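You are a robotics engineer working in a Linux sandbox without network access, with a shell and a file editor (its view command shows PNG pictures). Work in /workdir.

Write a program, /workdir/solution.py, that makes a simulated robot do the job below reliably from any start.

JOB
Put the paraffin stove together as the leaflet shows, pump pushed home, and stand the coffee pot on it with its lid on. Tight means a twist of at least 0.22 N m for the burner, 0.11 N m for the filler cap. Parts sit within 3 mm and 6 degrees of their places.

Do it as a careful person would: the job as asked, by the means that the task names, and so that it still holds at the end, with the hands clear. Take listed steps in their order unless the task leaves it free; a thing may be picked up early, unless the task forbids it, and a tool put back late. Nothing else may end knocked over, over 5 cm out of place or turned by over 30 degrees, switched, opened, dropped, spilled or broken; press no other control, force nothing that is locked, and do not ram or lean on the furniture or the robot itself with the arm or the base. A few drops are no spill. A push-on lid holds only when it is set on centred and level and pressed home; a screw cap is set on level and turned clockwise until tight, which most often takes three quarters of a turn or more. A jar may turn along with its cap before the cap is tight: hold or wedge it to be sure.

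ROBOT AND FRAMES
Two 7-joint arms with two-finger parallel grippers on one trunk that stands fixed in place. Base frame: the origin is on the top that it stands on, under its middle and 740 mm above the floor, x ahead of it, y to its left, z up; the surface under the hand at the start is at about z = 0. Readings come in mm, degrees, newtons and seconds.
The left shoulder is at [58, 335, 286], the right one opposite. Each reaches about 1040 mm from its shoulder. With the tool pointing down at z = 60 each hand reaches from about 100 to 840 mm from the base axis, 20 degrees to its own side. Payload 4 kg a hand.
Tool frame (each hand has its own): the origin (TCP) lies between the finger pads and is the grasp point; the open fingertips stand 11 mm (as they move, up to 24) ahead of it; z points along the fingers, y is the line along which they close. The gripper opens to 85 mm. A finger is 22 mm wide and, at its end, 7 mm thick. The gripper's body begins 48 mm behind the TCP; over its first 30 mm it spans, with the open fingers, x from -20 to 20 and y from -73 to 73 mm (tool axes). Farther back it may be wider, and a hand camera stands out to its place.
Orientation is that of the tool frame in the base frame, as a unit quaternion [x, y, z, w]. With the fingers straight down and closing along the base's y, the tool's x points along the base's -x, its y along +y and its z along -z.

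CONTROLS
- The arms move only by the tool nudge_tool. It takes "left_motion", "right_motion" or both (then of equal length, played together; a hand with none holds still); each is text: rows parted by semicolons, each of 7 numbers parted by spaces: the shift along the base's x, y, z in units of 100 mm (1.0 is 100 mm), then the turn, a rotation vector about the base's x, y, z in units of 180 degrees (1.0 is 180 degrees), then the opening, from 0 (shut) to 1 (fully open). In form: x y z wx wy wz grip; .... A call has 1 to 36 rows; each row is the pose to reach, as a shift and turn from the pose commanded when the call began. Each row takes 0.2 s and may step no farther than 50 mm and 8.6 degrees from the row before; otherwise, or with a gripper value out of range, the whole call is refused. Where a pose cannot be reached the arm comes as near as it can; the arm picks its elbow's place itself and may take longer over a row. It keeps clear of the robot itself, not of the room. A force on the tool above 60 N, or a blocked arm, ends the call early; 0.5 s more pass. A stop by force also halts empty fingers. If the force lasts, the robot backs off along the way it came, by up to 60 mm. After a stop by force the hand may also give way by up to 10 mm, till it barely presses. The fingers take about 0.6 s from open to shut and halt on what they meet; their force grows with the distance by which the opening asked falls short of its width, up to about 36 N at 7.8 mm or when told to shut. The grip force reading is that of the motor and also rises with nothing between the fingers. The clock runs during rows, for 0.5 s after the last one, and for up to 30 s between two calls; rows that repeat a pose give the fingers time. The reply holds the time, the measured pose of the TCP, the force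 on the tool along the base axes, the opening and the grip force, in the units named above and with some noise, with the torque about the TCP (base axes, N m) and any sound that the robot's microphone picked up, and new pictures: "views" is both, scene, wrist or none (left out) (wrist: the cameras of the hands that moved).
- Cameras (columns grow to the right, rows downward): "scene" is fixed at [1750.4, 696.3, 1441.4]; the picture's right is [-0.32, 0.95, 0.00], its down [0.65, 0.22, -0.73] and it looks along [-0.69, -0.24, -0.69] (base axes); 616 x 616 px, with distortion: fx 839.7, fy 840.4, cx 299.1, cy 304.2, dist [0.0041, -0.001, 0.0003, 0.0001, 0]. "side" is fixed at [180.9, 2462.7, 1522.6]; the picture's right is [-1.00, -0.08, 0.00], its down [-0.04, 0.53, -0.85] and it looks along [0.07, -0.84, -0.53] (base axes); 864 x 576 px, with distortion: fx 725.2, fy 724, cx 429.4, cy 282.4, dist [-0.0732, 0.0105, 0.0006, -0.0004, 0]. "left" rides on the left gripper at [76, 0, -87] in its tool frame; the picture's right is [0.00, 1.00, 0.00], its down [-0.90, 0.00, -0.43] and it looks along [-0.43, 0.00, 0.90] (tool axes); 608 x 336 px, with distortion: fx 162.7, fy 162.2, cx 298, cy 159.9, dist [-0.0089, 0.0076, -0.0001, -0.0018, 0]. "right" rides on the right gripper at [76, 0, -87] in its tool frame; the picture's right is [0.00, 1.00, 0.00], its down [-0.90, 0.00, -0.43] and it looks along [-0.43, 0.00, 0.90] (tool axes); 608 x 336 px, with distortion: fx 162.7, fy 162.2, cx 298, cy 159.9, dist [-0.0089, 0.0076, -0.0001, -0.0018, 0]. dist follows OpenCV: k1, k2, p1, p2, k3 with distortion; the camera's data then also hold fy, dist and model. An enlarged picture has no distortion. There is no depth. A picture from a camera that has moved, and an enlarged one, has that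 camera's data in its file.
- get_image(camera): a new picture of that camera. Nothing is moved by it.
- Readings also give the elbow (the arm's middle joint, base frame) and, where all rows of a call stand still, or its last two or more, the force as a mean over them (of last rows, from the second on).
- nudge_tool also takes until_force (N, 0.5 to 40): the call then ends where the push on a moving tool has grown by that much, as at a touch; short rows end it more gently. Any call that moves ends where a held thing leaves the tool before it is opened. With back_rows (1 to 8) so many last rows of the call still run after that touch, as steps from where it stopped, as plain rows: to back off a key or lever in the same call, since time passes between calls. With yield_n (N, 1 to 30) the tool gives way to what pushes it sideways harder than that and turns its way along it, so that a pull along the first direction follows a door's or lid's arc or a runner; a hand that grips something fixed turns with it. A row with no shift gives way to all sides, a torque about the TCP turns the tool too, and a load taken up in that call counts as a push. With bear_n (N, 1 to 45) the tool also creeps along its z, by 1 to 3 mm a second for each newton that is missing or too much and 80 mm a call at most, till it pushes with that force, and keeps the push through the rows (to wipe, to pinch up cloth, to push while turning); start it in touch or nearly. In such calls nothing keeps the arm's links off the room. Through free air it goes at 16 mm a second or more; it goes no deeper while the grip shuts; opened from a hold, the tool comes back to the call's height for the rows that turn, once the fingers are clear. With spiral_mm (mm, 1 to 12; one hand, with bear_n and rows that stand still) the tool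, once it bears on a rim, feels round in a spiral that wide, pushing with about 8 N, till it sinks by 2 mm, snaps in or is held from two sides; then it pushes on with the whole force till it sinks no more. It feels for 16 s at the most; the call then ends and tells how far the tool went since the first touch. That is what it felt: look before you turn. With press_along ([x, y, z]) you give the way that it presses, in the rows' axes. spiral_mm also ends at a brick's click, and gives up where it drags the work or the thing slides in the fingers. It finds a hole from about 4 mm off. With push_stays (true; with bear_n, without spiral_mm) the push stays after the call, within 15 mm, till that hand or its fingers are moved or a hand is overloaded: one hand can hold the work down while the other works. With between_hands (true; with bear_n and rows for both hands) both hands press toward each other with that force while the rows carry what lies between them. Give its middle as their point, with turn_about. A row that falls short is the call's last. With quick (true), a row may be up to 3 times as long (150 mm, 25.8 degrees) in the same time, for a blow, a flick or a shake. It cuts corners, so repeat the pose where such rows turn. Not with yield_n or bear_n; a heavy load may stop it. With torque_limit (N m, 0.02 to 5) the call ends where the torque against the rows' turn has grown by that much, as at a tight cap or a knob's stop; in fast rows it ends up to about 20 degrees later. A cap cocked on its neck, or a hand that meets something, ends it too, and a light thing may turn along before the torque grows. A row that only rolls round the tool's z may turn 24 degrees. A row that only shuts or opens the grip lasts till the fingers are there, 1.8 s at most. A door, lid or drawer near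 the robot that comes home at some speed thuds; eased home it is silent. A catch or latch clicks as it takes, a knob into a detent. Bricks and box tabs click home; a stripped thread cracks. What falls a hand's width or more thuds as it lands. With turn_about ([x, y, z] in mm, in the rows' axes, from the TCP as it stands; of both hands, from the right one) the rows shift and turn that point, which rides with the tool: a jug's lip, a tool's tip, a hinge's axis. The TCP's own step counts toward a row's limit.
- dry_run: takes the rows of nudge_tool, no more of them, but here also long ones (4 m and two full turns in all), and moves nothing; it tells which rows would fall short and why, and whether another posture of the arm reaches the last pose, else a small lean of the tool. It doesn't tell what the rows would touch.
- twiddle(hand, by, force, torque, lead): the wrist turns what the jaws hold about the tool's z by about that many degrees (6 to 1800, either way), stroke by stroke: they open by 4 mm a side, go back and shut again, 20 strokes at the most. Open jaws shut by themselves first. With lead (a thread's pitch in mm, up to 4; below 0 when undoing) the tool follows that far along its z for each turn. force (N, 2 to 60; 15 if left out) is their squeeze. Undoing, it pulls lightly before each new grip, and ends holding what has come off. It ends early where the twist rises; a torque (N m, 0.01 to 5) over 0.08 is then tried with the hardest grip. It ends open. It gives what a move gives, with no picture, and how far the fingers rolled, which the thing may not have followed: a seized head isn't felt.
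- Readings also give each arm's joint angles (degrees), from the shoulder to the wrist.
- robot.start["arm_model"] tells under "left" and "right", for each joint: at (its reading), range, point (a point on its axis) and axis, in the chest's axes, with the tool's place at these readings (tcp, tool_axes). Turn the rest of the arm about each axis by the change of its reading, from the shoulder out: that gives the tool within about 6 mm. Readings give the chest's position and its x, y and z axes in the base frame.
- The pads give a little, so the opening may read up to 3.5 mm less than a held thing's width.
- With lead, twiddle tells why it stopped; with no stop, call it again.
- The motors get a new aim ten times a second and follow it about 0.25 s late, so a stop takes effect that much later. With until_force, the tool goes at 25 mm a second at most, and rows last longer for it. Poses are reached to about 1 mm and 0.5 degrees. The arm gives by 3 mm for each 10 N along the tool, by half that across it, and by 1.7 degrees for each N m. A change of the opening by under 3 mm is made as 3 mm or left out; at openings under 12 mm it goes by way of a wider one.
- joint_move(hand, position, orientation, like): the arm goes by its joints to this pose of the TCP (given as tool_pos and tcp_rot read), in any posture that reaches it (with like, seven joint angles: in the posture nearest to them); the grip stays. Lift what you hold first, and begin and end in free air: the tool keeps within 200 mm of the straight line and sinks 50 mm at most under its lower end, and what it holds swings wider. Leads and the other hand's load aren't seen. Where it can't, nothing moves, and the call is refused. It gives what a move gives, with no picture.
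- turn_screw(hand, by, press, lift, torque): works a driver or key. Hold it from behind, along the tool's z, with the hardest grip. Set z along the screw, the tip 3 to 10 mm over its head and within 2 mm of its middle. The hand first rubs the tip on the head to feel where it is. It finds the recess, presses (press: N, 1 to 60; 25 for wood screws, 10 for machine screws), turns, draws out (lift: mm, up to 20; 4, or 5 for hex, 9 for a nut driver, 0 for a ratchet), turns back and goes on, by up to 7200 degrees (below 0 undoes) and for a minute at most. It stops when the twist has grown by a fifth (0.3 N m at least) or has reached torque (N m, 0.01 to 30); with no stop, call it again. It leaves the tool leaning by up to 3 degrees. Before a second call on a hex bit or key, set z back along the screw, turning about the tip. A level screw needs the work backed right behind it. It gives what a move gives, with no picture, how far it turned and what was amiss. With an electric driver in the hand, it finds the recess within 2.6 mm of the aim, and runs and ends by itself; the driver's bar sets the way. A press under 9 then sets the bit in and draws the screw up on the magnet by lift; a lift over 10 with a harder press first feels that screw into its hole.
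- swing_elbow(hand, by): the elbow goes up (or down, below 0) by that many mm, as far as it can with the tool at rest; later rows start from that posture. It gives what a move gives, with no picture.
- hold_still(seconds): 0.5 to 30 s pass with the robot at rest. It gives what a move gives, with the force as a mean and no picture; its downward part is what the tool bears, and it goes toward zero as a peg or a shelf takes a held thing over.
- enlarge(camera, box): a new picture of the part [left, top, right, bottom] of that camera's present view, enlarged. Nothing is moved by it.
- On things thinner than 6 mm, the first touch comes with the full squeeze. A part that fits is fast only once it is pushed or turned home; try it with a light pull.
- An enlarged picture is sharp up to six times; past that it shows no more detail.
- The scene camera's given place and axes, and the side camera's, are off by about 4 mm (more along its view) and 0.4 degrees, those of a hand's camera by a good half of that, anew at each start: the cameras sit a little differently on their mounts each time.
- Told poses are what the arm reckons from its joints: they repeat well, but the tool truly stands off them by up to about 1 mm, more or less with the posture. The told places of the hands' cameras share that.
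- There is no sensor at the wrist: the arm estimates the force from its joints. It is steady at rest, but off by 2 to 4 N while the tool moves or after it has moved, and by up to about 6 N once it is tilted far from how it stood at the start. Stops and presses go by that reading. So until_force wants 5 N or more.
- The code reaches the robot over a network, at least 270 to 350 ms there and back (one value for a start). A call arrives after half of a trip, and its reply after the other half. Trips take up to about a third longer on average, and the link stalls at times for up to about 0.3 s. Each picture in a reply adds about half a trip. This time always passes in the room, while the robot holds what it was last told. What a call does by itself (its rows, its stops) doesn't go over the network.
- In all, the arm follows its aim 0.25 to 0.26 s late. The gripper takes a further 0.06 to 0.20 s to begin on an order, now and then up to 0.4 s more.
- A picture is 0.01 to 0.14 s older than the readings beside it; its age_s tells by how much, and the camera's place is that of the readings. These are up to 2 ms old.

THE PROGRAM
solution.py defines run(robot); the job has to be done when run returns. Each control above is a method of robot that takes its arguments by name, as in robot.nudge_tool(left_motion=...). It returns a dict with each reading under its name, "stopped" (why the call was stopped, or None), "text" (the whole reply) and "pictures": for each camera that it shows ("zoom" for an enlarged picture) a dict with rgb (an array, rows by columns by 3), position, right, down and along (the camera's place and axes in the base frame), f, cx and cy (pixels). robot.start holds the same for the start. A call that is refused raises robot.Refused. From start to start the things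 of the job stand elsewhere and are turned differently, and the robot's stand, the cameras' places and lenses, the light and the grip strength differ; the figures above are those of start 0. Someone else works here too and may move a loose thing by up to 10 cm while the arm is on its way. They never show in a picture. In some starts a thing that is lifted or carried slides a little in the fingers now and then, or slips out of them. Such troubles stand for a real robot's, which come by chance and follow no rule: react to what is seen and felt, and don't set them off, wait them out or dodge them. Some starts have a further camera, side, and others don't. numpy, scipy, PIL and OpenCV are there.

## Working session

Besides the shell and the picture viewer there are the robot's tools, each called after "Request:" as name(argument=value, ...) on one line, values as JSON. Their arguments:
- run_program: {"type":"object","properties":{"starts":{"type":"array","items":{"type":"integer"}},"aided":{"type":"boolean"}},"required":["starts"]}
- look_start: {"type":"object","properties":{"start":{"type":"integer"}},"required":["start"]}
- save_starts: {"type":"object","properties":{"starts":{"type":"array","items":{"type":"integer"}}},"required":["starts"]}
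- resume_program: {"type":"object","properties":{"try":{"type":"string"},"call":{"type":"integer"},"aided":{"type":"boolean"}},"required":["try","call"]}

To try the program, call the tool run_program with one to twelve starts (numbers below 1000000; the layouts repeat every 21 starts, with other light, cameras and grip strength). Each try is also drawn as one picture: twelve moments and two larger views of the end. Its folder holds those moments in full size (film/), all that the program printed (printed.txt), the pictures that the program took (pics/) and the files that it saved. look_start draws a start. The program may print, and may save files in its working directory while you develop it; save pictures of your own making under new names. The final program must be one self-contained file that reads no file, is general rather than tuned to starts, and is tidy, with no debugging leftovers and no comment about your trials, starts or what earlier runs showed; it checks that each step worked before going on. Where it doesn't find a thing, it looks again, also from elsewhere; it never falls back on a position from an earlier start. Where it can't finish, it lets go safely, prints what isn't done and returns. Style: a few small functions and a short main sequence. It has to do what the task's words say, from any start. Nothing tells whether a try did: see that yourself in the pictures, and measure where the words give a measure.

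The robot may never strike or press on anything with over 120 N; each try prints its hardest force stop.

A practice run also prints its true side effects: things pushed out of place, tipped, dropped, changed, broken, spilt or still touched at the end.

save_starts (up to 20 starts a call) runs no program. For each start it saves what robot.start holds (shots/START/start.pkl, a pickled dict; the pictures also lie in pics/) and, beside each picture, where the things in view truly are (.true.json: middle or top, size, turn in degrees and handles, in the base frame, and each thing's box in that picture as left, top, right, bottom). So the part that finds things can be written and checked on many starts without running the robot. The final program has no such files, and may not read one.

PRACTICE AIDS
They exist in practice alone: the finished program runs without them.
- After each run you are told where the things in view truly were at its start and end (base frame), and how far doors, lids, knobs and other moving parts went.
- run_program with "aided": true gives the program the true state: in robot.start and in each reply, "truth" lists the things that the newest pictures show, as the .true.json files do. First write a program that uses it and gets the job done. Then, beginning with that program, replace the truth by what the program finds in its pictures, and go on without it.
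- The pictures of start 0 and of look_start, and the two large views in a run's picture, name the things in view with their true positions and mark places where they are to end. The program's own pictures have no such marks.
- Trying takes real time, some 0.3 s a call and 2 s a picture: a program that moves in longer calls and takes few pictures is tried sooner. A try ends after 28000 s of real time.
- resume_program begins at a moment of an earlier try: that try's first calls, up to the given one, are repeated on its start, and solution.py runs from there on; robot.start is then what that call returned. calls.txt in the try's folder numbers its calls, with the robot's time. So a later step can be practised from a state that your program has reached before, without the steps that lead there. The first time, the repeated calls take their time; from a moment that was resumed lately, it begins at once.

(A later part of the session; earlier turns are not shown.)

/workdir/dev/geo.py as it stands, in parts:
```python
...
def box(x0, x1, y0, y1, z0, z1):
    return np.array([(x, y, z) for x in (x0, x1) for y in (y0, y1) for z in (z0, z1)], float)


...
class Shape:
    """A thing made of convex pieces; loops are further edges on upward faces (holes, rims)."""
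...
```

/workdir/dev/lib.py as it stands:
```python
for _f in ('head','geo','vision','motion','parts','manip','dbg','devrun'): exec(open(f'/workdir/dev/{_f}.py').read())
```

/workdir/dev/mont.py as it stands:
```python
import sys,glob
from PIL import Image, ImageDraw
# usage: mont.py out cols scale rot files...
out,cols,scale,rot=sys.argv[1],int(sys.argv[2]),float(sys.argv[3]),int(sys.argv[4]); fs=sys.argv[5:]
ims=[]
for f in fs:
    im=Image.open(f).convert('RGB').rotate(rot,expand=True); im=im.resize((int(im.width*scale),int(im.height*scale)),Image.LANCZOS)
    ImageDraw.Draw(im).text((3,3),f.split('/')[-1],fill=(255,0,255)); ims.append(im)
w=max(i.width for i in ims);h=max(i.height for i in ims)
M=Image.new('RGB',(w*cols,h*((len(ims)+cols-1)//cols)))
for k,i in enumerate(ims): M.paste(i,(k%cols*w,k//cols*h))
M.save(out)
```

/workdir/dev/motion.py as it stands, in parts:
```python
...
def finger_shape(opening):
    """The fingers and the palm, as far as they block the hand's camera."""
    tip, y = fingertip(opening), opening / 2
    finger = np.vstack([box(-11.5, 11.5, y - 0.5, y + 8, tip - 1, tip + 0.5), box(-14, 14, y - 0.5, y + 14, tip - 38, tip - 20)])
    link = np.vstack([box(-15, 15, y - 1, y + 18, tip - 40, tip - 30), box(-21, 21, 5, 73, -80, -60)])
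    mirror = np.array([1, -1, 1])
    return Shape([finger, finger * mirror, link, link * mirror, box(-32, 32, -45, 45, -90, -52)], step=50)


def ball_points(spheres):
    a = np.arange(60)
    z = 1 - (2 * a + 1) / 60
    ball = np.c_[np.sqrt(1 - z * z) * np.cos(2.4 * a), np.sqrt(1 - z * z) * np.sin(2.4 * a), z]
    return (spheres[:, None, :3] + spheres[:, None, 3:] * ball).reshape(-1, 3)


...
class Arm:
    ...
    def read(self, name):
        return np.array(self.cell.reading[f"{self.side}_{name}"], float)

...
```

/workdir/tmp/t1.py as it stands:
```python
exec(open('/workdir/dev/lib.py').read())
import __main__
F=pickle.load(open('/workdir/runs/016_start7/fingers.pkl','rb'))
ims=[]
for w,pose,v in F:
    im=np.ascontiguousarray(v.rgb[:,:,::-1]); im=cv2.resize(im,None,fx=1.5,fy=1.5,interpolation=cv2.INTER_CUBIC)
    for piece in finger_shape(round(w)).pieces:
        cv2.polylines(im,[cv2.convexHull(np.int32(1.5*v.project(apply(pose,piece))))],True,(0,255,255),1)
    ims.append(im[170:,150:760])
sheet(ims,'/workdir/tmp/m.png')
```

Request:
resume_program(try="016_start7", call=262)

```text
start 7: the program ran to its end; ended at 860 s after 126 calls; force stops 0; side effects: none; picture: runs/017_start7/film.png
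truly, at the start (base frame, mm): stove tank middle [377.0, 35.0, 52.0], turned -1.0 degrees; pump plunger middle [176.0, -182.0, 20.0], turned 31.0 degrees; spirit cup middle [202.0, -58.0, 7.0], turned 49.0 degrees; small burner cap middle [375.0, -110.0, 10.0], turned -164.0 degrees; large burner cap middle [159.0, 117.0, 14.0], turned 35.0 degrees; stove leg middle [485.0, 250.0, 99.0], turned -149.0 degrees; stove leg middle [459.0, 293.0, 99.0], turned -149.0 degrees; stove leg middle [433.0, 336.0, 99.0], turned -149.0 degrees; pot ring middle [344.0, 561.0, 5.0], turned -151.0 degrees; copper coffee pot middle [451.0, -338.0, 46.0], turned 104.0 degrees; coffee pot lid middle [488.0, -142.0, 21.0], turned 65.0 degrees; filler cap middle [219.0, 168.0, 9.0], turned 162.0 degrees; burner middle [201.0, 418.0, 20.0], turned 121.0 degrees; stove leaflet middle [684.0, -111.0, 133.0], turned -90.0 degrees; leg stand middle [454.0, 290.0, 23.0], turned -59.0 degrees; burner peg middle [245.0, 245.0, 12.0], turned -90.0 degrees
truly, at the end (base frame, mm): stove tank middle [382.0, 34.0, 52.0], turned -8.0 degrees; pump plunger middle [459.0, 24.0, 38.0], turned 82.0 degrees; spirit cup middle [385.0, 35.0, 97.0], turned -130.0 degrees; large burner cap middle [384.0, 33.0, 107.0], turned -30.0 degrees; stove leg middle [409.0, -26.0, 102.0], turned -67.0 degrees; stove leg middle [320.0, 43.0, 102.0], turned 172.0 degrees; stove leg middle [401.0, 71.0, 93.0], turned 89.0 degrees; pot ring middle [344.0, 561.0, 5.0], turned -151.0 degrees; copper coffee pot middle [451.0, -338.0, 46.0], turned 104.0 degrees; coffee pot lid middle [488.0, -142.0, 21.0], turned 65.0 degrees; filler cap middle [355.0, -8.0, 87.0], turned 148.0 degrees; burner middle [431.0, 132.0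, 29.0], turned -4.0 degrees; stove leaflet middle [684.0, -111.0, 133.0], turned -90.0 degrees; pump rest middle [177.0, -181.0, 11.0], turned -60.0 degrees; leg stand middle [453.0, 290.0, 23.0], turned -59.0 degrees; burner peg middle [245.0, 244.0, 12.0], turned -90.0 degrees
```

```bash
cd /workdir; grep -v "joint_move\|enlarge\|nudge_tool  [LR]" runs/017_start7/log.txt | cut -c1-200; cat runs/017_start7/printed.txt | tail -5
```

```text
plans small cap [(0.9, 'left', 0.0), (1.1, 'right', 0.0), (1.4, 'left', 0.2), (1.4, 'left', 0.2)]
   fit small cap 0.53 [ 374.64 -109.72    0.07] ypr [-164.04   -0.     -0.  ] moved [ 0.27 -0.37  0.07] ypr [-0.04 -0.   -0.  ]
#270 t=642.5 nudge_tool {'until_force': 10} L p=[374.4, -109.7, 35.4] F=[2.0, -1.4, 0.6] T=[0.25, 0.16, 0.09] w=40.3 
width 22.3
   located small cap 0.74 [383.98  35.06 192.94] ypr [-158.11   -0.5    -0.21] moved [ 1.07 -0.02  0.37] ypr [ 0.01 -0.4  -0.26] [0.74 0.38 0.39 0.61 0.38]
   fit burner 0.10 [384.28  35.84  93.28] ypr [-7.79  0.14 -0.02] moved [-0.08  0.14 -0.01] ypr [ 0.02 -0.   -0.  ]
   located small cap 0.76 [384.84  35.69 160.39] ypr [-157.62   -0.06    0.08] moved [-0.16  0.26  0.66] ypr [0.   0.19 0.03] [0.76 0.4  0.76 0.61 0.75]
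   fit burner 0.11 [384.39  36.69  93.25] ypr [-7.73  0.14 -0.02] moved [-0.01  0.86 -0.03] ypr [ 0.06 -0.   -0.  ]
#283 t=661.6 nudge_tool {'until_force': 10} L p=[384.7, 37.2, 158.0] F=[0.5, -1.3, 0.3] T=[0.18, 0.02, 0.0] w=22.3 
#284 t=662.9 hold_still {'seconds': 0.5} 
   lowered False short -14.86 F [0.5, -1.2, 0.2]
   located small cap 0.07 [384.4   36.67 123.44] ypr [-157.62   -0.15    0.09] moved [-0.18 -0.01  0.06] ypr [ 0.   -0.09  0.01] [0.07 0.   0.   0.   0.  ]
small cap in tank [  0.22   1.58 123.15] ypr [-149.81   -0.15    0.09]
plans large cap [(0.6, 'right', 0.0), (1.2, 'right', 0.2), (1.2, 'right', 0.2), (2.0, 'left', 0.2)]
   fit large cap 0.66 [158.54 117.3    0.11] ypr [35.08  0.   -0.  ] moved [-0.2   0.5   0.11] ypr [ 0.08  0.   -0.  ]
#297 t=690.1 nudge_tool {'until_force': 10} R p=[158.1, 116.8, 34.6] F=[-1.3, 1.1, 1.1] T=[-0.29, -0.11, 0.07] w=59.9 
width 38.9
   located large cap 0.74 [384.81  36.99 200.24] ypr [-22.77   0.42   0.24] moved [0.23 0.32 0.03] ypr [-0.    0.15  0.24] [0.74 0.74 0.63 0.65 0.61]
   fit burner 0.11 [384.35  37.18  93.29] ypr [-7.78  0.14 -0.02] moved [-0.11  0.48  0.04] ypr [-0.05 -0.   -0.  ]
   located large cap 0.74 [384.14  37.18 168.34] ypr [-22.77   0.25  -0.07] moved [-0.08 -0.02  0.6 ] ypr [-0.    0.12 -0.02] [0.74 0.62 0.74 0.63 0.74]
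   fit burner 0.11 [384.3   38.07  93.24] ypr [-7.61  0.14 -0.02] moved [-0.16  0.87 -0.05] ypr [ 0.17 -0.   -0.  ]
#309 t=708.7 nudge_tool {'until_force': 10} R p=[384.1, 38.4, 157.6] F=[-1.6, -0.7, -0.9] T=[0.08, -0.06, 0.05] w=38.9 
#310 t=710.1 hold_still {'seconds': 0.5} 
   lowered False short -14.9 F [-1.5, -0.9, -1.0]
   located large cap 0.55 [387.92  30.83 111.2 ] ypr [-22.79  -1.19   0.67] moved [  6.07  -5.37 -12.11] ypr [-0.02 -1.54  0.72] [0.11 0.55 0.43 0.43 0.41]
large cap in tank [  4.5   -3.73 110.9 ] ypr [-14.99  -1.19   0.67]
==== checkpoint caps call 313 cpu 5
plans leg [(0.4, 'left', 0.0), (1.0, 'left', 0.2), (1.1, 'left', 0.2), (1.3, 'left', 0.0)]
   fit leg 0.60 [409.92 321.39  17.81] ypr [-148.86   -2.1     0.07] moved [-2.29  0.39 -0.07] ypr [0.14 0.9  0.08]
#322 t=735.2 nudge_tool {'until_force': 10} L p=[417.5, 326.0, 182.8] F=[0.9, -1.3, -0.5] T=[0.28, 0.1, -0.08] w=26.5 
width 4.0
   located leg 0.54 [440.91 108.75  99.35] ypr [51.77 -0.74 -0.12] moved [1.76 0.86 0.94] ypr [-0.41 -0.62 -0.03] [0.54 0.47 0.5  0.47 0.48]
   fit tank 0.37 [382.54  35.72  -2.55] ypr [-7.41 -0.    0.  ] moved [-1.49  0.38 -2.85] ypr [ 0.39 -0.    0.  ]
   located leg 0.61 [433.58  99.11  63.95] ypr [53.01  3.31 -0.86] moved [-9.58 -2.02  0.36] ypr [ 0.12  3.44 -0.78] [0.61 0.52 0.53 0.52 0.53]
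   fit tank 0.64 [383.46  34.    -6.42] ypr [-7.92 -0.    0.  ] moved [ 1.13 -1.59 -3.87] ypr [-0.51  0.   -0.  ]
==== checkpoint leg call 336 cpu 6
#337 t=761.4 nudge_tool {'until_force': 10} L p=[439.3, 101.7, 222.8] F=[0.7, -0.8, 0.3] T=[0.29, 0.13, 0.02] w=4.0 stopped in row 5 (left hand): the force on the tool changed by as much as was asked;
#338 t=762.8 hold_still {'seconds': 0.5} 
   lowered True short 46.87 F [0.8, -0.8, 0.1]
   located leg 0.14 [439.83 104.25  58.15] ypr [52.53 -0.35 -0.06] moved [-0.38  0.5  -0.29] ypr [ 0.53 -0.5   0.04] [0.14 0.13 0.14 0.14 0.13]
leg in tank [46.15 77.36 64.57] ypr [60.45 -0.35 -0.06]
plans leg [(0.4, 'left', 0.0), (1.0, 'left', 0.2), (1.2, 'left', 0.2), (1.2, 'left', 0.2)]
   fit leg 0.54 [437.16 279.38  17.87] ypr [-148.02   -1.42    0.02] moved [-4.    0.43  0.07] ypr [0.98 1.58 0.07]
#346 t=780.0 nudge_tool {'until_force': 10} L p=[443.3, 283.4, 182.3] F=[0.6, -0.8, 1.3] T=[0.31, 0.04, 0.12] w=25.6 
width 4.0
   located leg 0.68 [286.9   47.67  92.77] ypr [172.28  -2.25  -0.  ] moved [ 6.24 -0.37  1.61] ypr [ 0.15 -2.17 -0.12] [0.68 0.56 0.56 0.56 0.58]
   fit tank 0.63 [385.28  34.44  -8.61] ypr [-7.94 -0.    0.  ] moved [ 1.74  0.69 -2.19] ypr [-0.02 -0.    0.  ]
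   located leg 0.66 [293.65  47.09  56.71] ypr [171.64  -0.61   0.16] moved [ 0.56 -0.57 -0.32] ypr [-0.17 -0.45 -0.04] [0.66 0.53 0.54 0.53 0.53]
   fit tank 0.64 [385.89  34.33  -6.67] ypr [-7.82 -0.    0.  ] moved [ 0.62 -0.02  1.94] ypr [ 0.12 -0.    0.  ]
==== checkpoint leg call 358 cpu 7
#359 t=801.6 nudge_tool {'until_force': 10} L p=[297.5, 45.6, 185.1] F=[1.9, -0.9, 1.4] T=[0.34, 0.3, -0.01] w=4.0 stopped in row 21 (left hand): the force on the tool changed by as much as was asked;
#360 t=803.0 hold_still {'seconds': 0.5} 
   lowered True short 9.34 F [1.9, -1.9, 0.9]
   located leg 0.55 [295.45  45.68  18.9 ] ypr [172.33   0.52   0.35] moved [ 0.08  1.6  -1.77] ypr [0.23 0.47 0.46] [0.55 0.52 0.54 0.53 0.46]
leg in tank [-91.15  -1.06  25.56] ypr [-179.85    0.52    0.35]
plans leg [(0.8, 'left', 0.0), (0.9, 'left', 0.2), (1.4, 'left', 0.0), (1.5, 'right', 0.2)]
   fit leg 0.59 [458.47 235.64  17.84] ypr [-148.61   -2.97   -0.  ] moved [ 0.25 -1.11 -0.18] ypr [0.38 0.03 0.02]
#371 t=827.5 nudge_tool {'until_force': 10} L p=[468.3, 242.0, 182.3] F=[0.7, -0.3, 1.3] T=[0.12, 0.07, 0.03] w=26.5 
width 4.0
   located leg 0.65 [420.67 -49.78  93.76] ypr [-68.86   0.53   0.28] moved [-0.27  0.17  2.69] ypr [-0.94  0.74  0.3 ] [0.65 0.58 0.56 0.55 0.55]
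   fit tank 0.56 [384.5   35.    -1.08] ypr [-7.94 -0.    0.  ] moved [-1.47  0.47  5.58] ypr [-0.13 -0.    0.  ]
   located leg 0.65 [418.07 -48.65  65.85] ypr [-68.1    0.33  -0.05] moved [-0.74  0.16  0.56] ypr [-0.23  0.22  0.08] [0.65 0.49 0.52 0.49 0.49]
   fit tank 0.64 [384.4   34.69   0.19] ypr [-7.96 -0.    0.  ] moved [-0.05 -0.32  1.27] ypr [-0.02 -0.    0.  ]
==== checkpoint leg call 383 cpu 8
#384 t=854.8 nudge_tool {'until_force': 10} L p=[417.4, -45.0, 187.0] F=[0.6, -1.4, 0.1] T=[0.43, 0.12, 0.04] w=4.0 stopped in row 24 (left hand): the force on the tool changed by as much as was asked
#385 t=856.1 hold_still {'seconds': 0.5} 
   lowered True short 6.89 F [0.5, -1.5, -0.1]
   located leg 0.65 [416.36 -44.67  15.6 ] ypr [-67.83   0.31  -0.38] moved [-5.42 -0.36 -9.47] ypr [ 0.27  0.24 -0.36] [0.62 0.54 0.55 0.55 0.65]
leg in tank [ 42.65 -74.17  15.41] ypr [-59.87   0.31  -0.38]
==== checkpoint legs call 388 cpu 8
```

View /workdir/tmp/m.png

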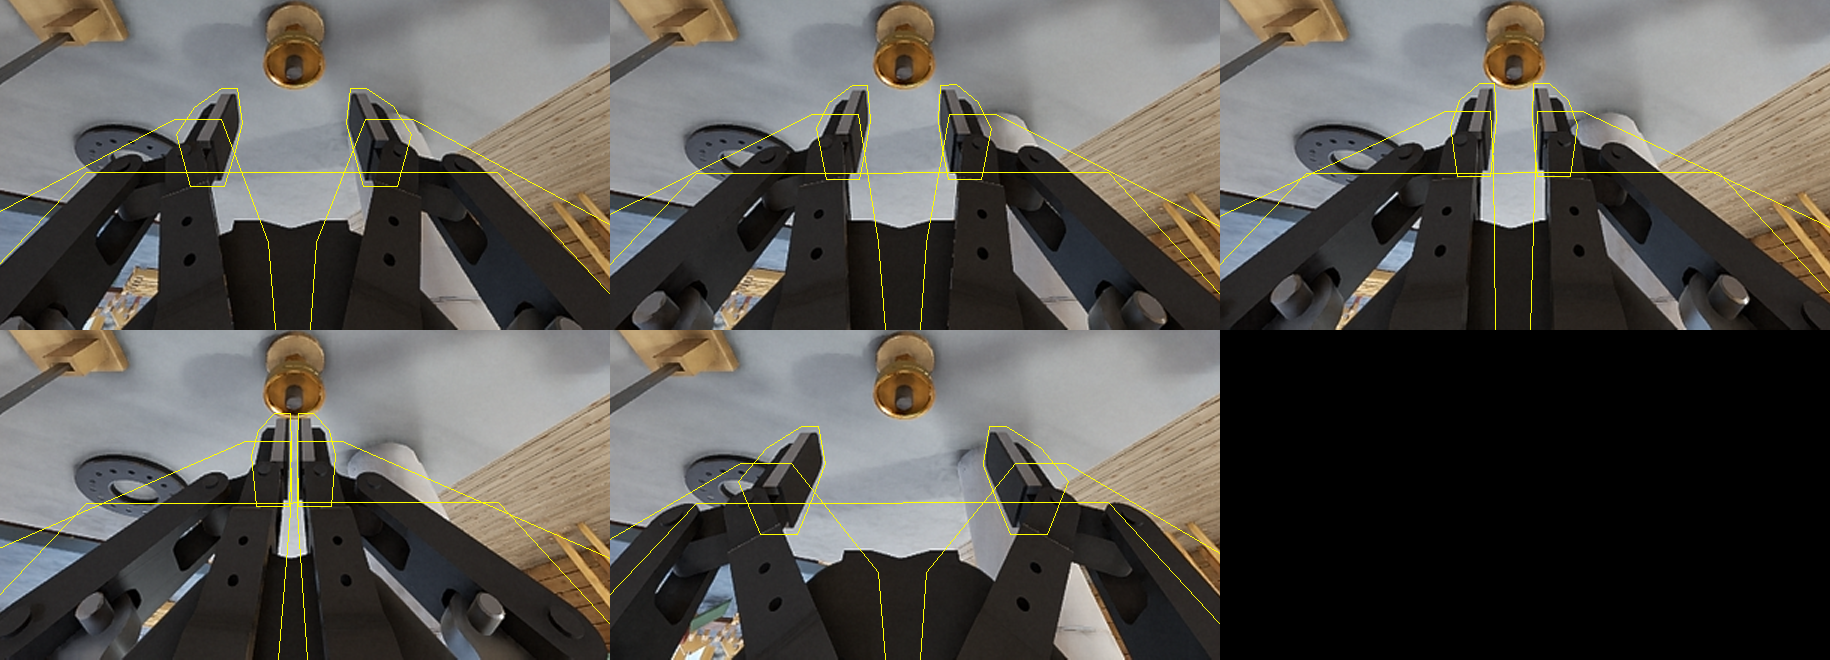

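```bash
cd /workdir; sed -n '218,256p' runs/017_start7/calls.txt | awk '{printf "%s:%s:%s ", $1,$2,substr($4,1,5)}'; echo; sed -n '218,256p' runs/016_start7/calls.txt | awk '{printf "%s:%s:%s ", $1,$2,substr($4,1,5)}'; ls runs/017_start7/film
```

```text
218:516.5:joint 219:516.9:enlar 220:518.4:nudge 221:520.5:nudge 222:522.4:nudge 223:523.9:nudge 224:527.2:joint 225:530.3:joint 226:533.2:joint 227:537.5:nudge 228:540.7:joint 229:543.8:joint 230:547.0:joint 231:547.4:enlar 232:549.4:nudge 233:551.4:nudge 234:552.9:nudge 235:555.9:joint 236:558.5:joint 237:561.1:joint 238:562.2:nudge 239:562.6:enlar 240:563.1:enlar 241:565.0:nudge 242:565.4:enlar 243:565.9:enlar 244:567.6:nudge 245:569.9:nudge 246:571.3:hold_ 247:595.7:twidd 248:598.0:twidd 249:600.4:twidd 250:602.8:twidd 251:605.1:twidd 252:606.8:nudge 253:608.3:nudge 254:609.4:nudge 255:609.7:enlar 256:616.4:joint 
218:516.5:joint 219:516.9:enlar 220:518.4:nudge 221:520.5:nudge 222:522.4:nudge 223:523.9:nudge 224:527.2:joint 225:530.1:joint 226:533.2:joint 227:537.5:nudge 228:540.7:joint 229:543.8:joint 230:547.0:joint 231:547.4:enlar 232:549.4:nudge 233:551.4:nudge 234:552.9:nudge 235:555.9:joint 236:558.7:joint 237:561.3:joint 238:562.4:nudge 239:562.7:enlar 240:563.3:enlar 241:565.2:nudge 242:565.5:enlar 243:566.1:enlar 244:567.7:nudge 245:570.4:nudge 246:571.8:hold_ 247:594.7:twidd 248:627.8:twidd 249:662.0:twidd 250:696.3:twidd 251:708.5:twidd 252:710.1:nudge 253:711.5:nudge 254:712.6:nudge 255:713.0:enlar 256:716.3:joint 00_491s.png
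01_517s.png
02_547s.png
03_596s.png
04_629s.png
05_663s.png
06_663s.png
07_699s.png
08_737s.png
09_776s.png
10_821s.png
11_860s.png
```

View /workdir/runs/017_start7/film.png

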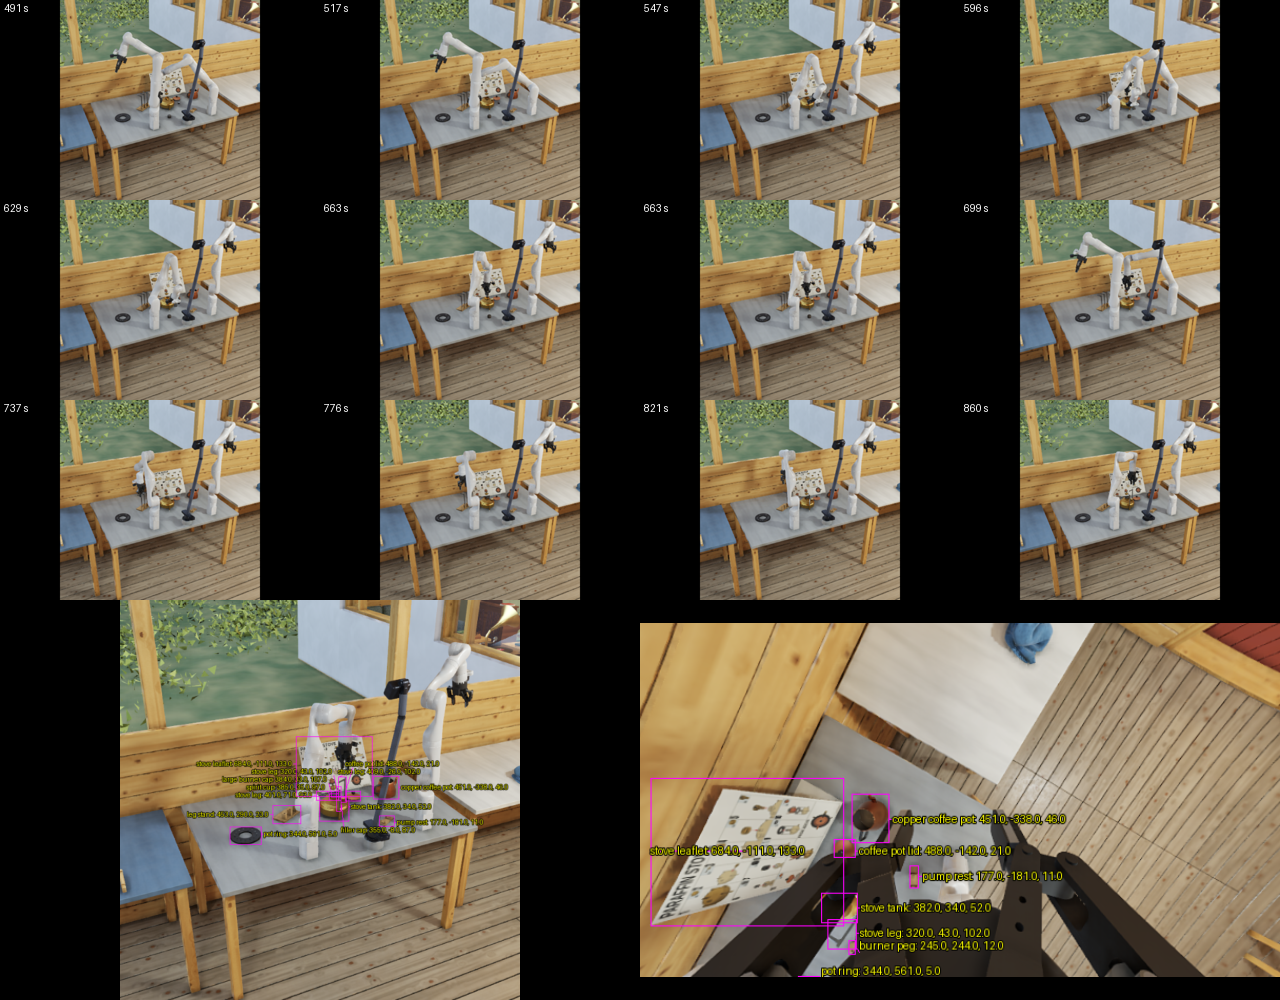

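```bash
cd /workdir
cd runs/017_start7; ls fit*leg* | tr '\n' ' '; python3 ../../dev/mont.py /workdir/tmp/m.png 3 1.0 0 $(ls fit*leg* | sed -n '1,3p;5,7p')
```

```text
fit013_leg.jpg fit014_leg.jpg fit016_leg.jpg fit018_leg.jpg fit019_leg.jpg fit020_leg.jpg fit022_leg.jpg fit024_leg.jpg fit025_leg.jpg fit026_leg.jpg fit028_leg.jpg fit030_leg.jpg 
```

View /workdir/tmp/m.png

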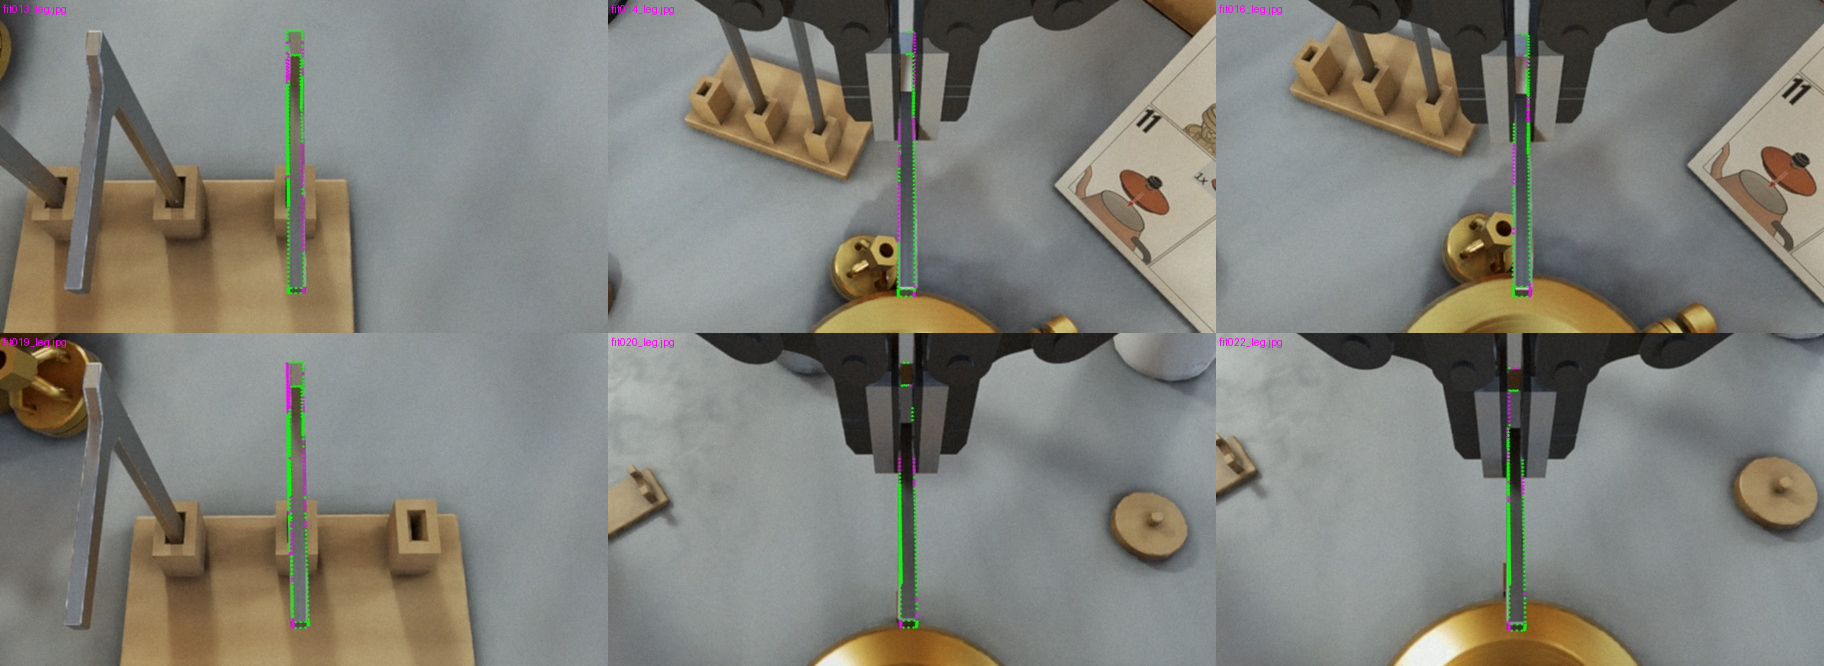

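```bash
cd /workdir
python3 - <<'E'
p='/workdir/dev/motion.py'; s=open(p).read()
a=s.index("    link = np.vstack"); b=s.index("def ball_points")
s=s[:a]+'''    link = np.vstack([box(-13, 13, y + 1, y + 24, tip - 50, tip - 39), box(-15, 15, 14, 66, -84, -72)])
    mirror = np.array([1, -1, 1])
    return Shape([finger, finger * mirror, link, link * mirror, box(-21, 21, -40, 40, -90, -49)], step=50)


'''+s[b:]
open(p,'w').write(s)
E
python3 tmp/t1.py; grep -h -i "sound\|click\|heard" runs/01[1-7]*/log.txt runs/01[1-7]*/printed.txt | cut -c1-300 | head; grep -n "nudge" runs/012_start7/log.txt | tail -22 | cut -c1-170
```

```text
22:#83 t=168.0 nudge_tool  R p=[248.1, -150.0, 174.8] F=[-0.5, -1.4, -0.2] T=[0.12, 0.02, 0.01] w=85.1 
23:#84 t=169.9 nudge_tool  R p=[248.4, -150.2, 170.0] F=[-1.1, -0.1, 0.2] T=[-0.06, -0.14, 0.06] w=85.1 
24:#85 t=171.0 nudge_tool  R p=[248.0, -150.3, 175.5] F=[0.3, -0.7, -1.0] T=[-0.04, 0.03, 0.1] w=85.1 
25:#86 t=172.0 nudge_tool  R p=[248.1, -149.9, 180.0] F=[-1.6, -1.5, 0.3] T=[0.02, -0.17, -0.05] w=85.1 
26:#87 t=173.1 nudge_tool  R p=[248.2, -150.2, 185.1] F=[-0.1, -1.2, -0.1] T=[-0.06, 0.1, -0.03] w=85.1 
27:#88 t=174.1 nudge_tool  R p=[248.1, -150.3, 184.9] F=[-0.1, -1.2, -0.1] T=[-0.04, 0.09, -0.04] w=85.1 
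28:#89 t=175.2 nudge_tool  R p=[248.2, -150.3, 184.9] F=[0.0, -1.3, 0.0] T=[-0.03, 0.13, -0.04] w=85.1 
29:#90 t=176.3 nudge_tool  R p=[248.1, -150.3, 184.9] F=[0.0, -1.2, -0.1] T=[-0.05, 0.12, -0.04] w=85.1 
35:#93 t=184.9 nudge_tool {'until_force': 8} R p=[280.1, 36.7, 63.4] F=[-0.8, -0.5, 0.2] T=[-0.09, -0.15, 0.08] w=34.4 
36:#94 t=186.6 nudge_tool  R p=[279.9, 36.7, 63.1] F=[-0.2, -1.4, -0.8] T=[-0.02, -0.27, -0.1] w=10.4 
40:#96 t=190.2 nudge_tool {'until_force': 35} L p=[531.4, 32.4, 61.4] F=[1.8, -0.5, -0.2] T=[0.19, 0.31, -0.02] w=19.6 
42:#97 t=196.3 nudge_tool {'until_force': 35} L p=[506.3, 33.9, 61.2] F=[2.5, -1.7, -0.7] T=[0.31, 0.41, 0.09] w=19.6 
44:#98 t=198.4 nudge_tool {'until_force': 35} L p=[501.9, 33.6, 61.6] F=[5.5, -3.0, -2.4] T=[0.41, 0.33, 0.08] w=19.6 
46:#99 t=200.6 nudge_tool {'until_force': 35} L p=[498.8, 33.6, 61.6] F=[10.9, -1.7, -3.2] T=[0.33, 0.32, 0.03] w=19.6 
48:#100 t=203.0 nudge_tool {'until_force': 35} L p=[487.7, 33.0, 60.1] F=[5.0, -0.4, -4.0] T=[0.28, 0.32, 0.02] w=19.6 
50:#101 t=204.3 nudge_tool {'until_force': 35} L p=[487.4, 33.6, 61.8] F=[5.1, -0.5, -4.8] T=[0.21, 0.13, 0.09] w=19.6 
52:#102 t=206.2 nudge_tool {'until_force': 35} L p=[485.3, 33.8, 63.1] F=[9.9, -0.9, -4.7] T=[0.13, 0.09, 0.03] w=19.6 
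54:#103 t=208.4 nudge_tool {'until_force': 35} L p=[483.1, 34.0, 62.6] F=[15.5, -0.3, -4.0] T=[0.09, 0.18, -0.07] w=19.6 
57:#105 t=210.5 nudge_tool  L p=[475.3, 32.5, 62.0] F=[0.4, -0.8, -1.5] T=[0.17, 0.1, 0.08] w=40.3 
58:#106 t=212.0 nudge_tool  L p=[461.1, 32.6, 120.6] F=[1.7, -1.0, -1.7] T=[0.22, 0.21, 0.03] w=40.3 
59:#107 t=213.5 nudge_tool  R p=[280.4, 37.2, 63.0] F=[-0.6, -0.1, -0.4] T=[-0.13, 0.03, -0.27] w=34.4 
60:#108 t=214.9 nudge_tool  R p=[268.2, 37.1, 122.3] F=[-0.9, 0.1, 0.0] T=[-0.05, -0.12, -0.12] w=34.4 
```

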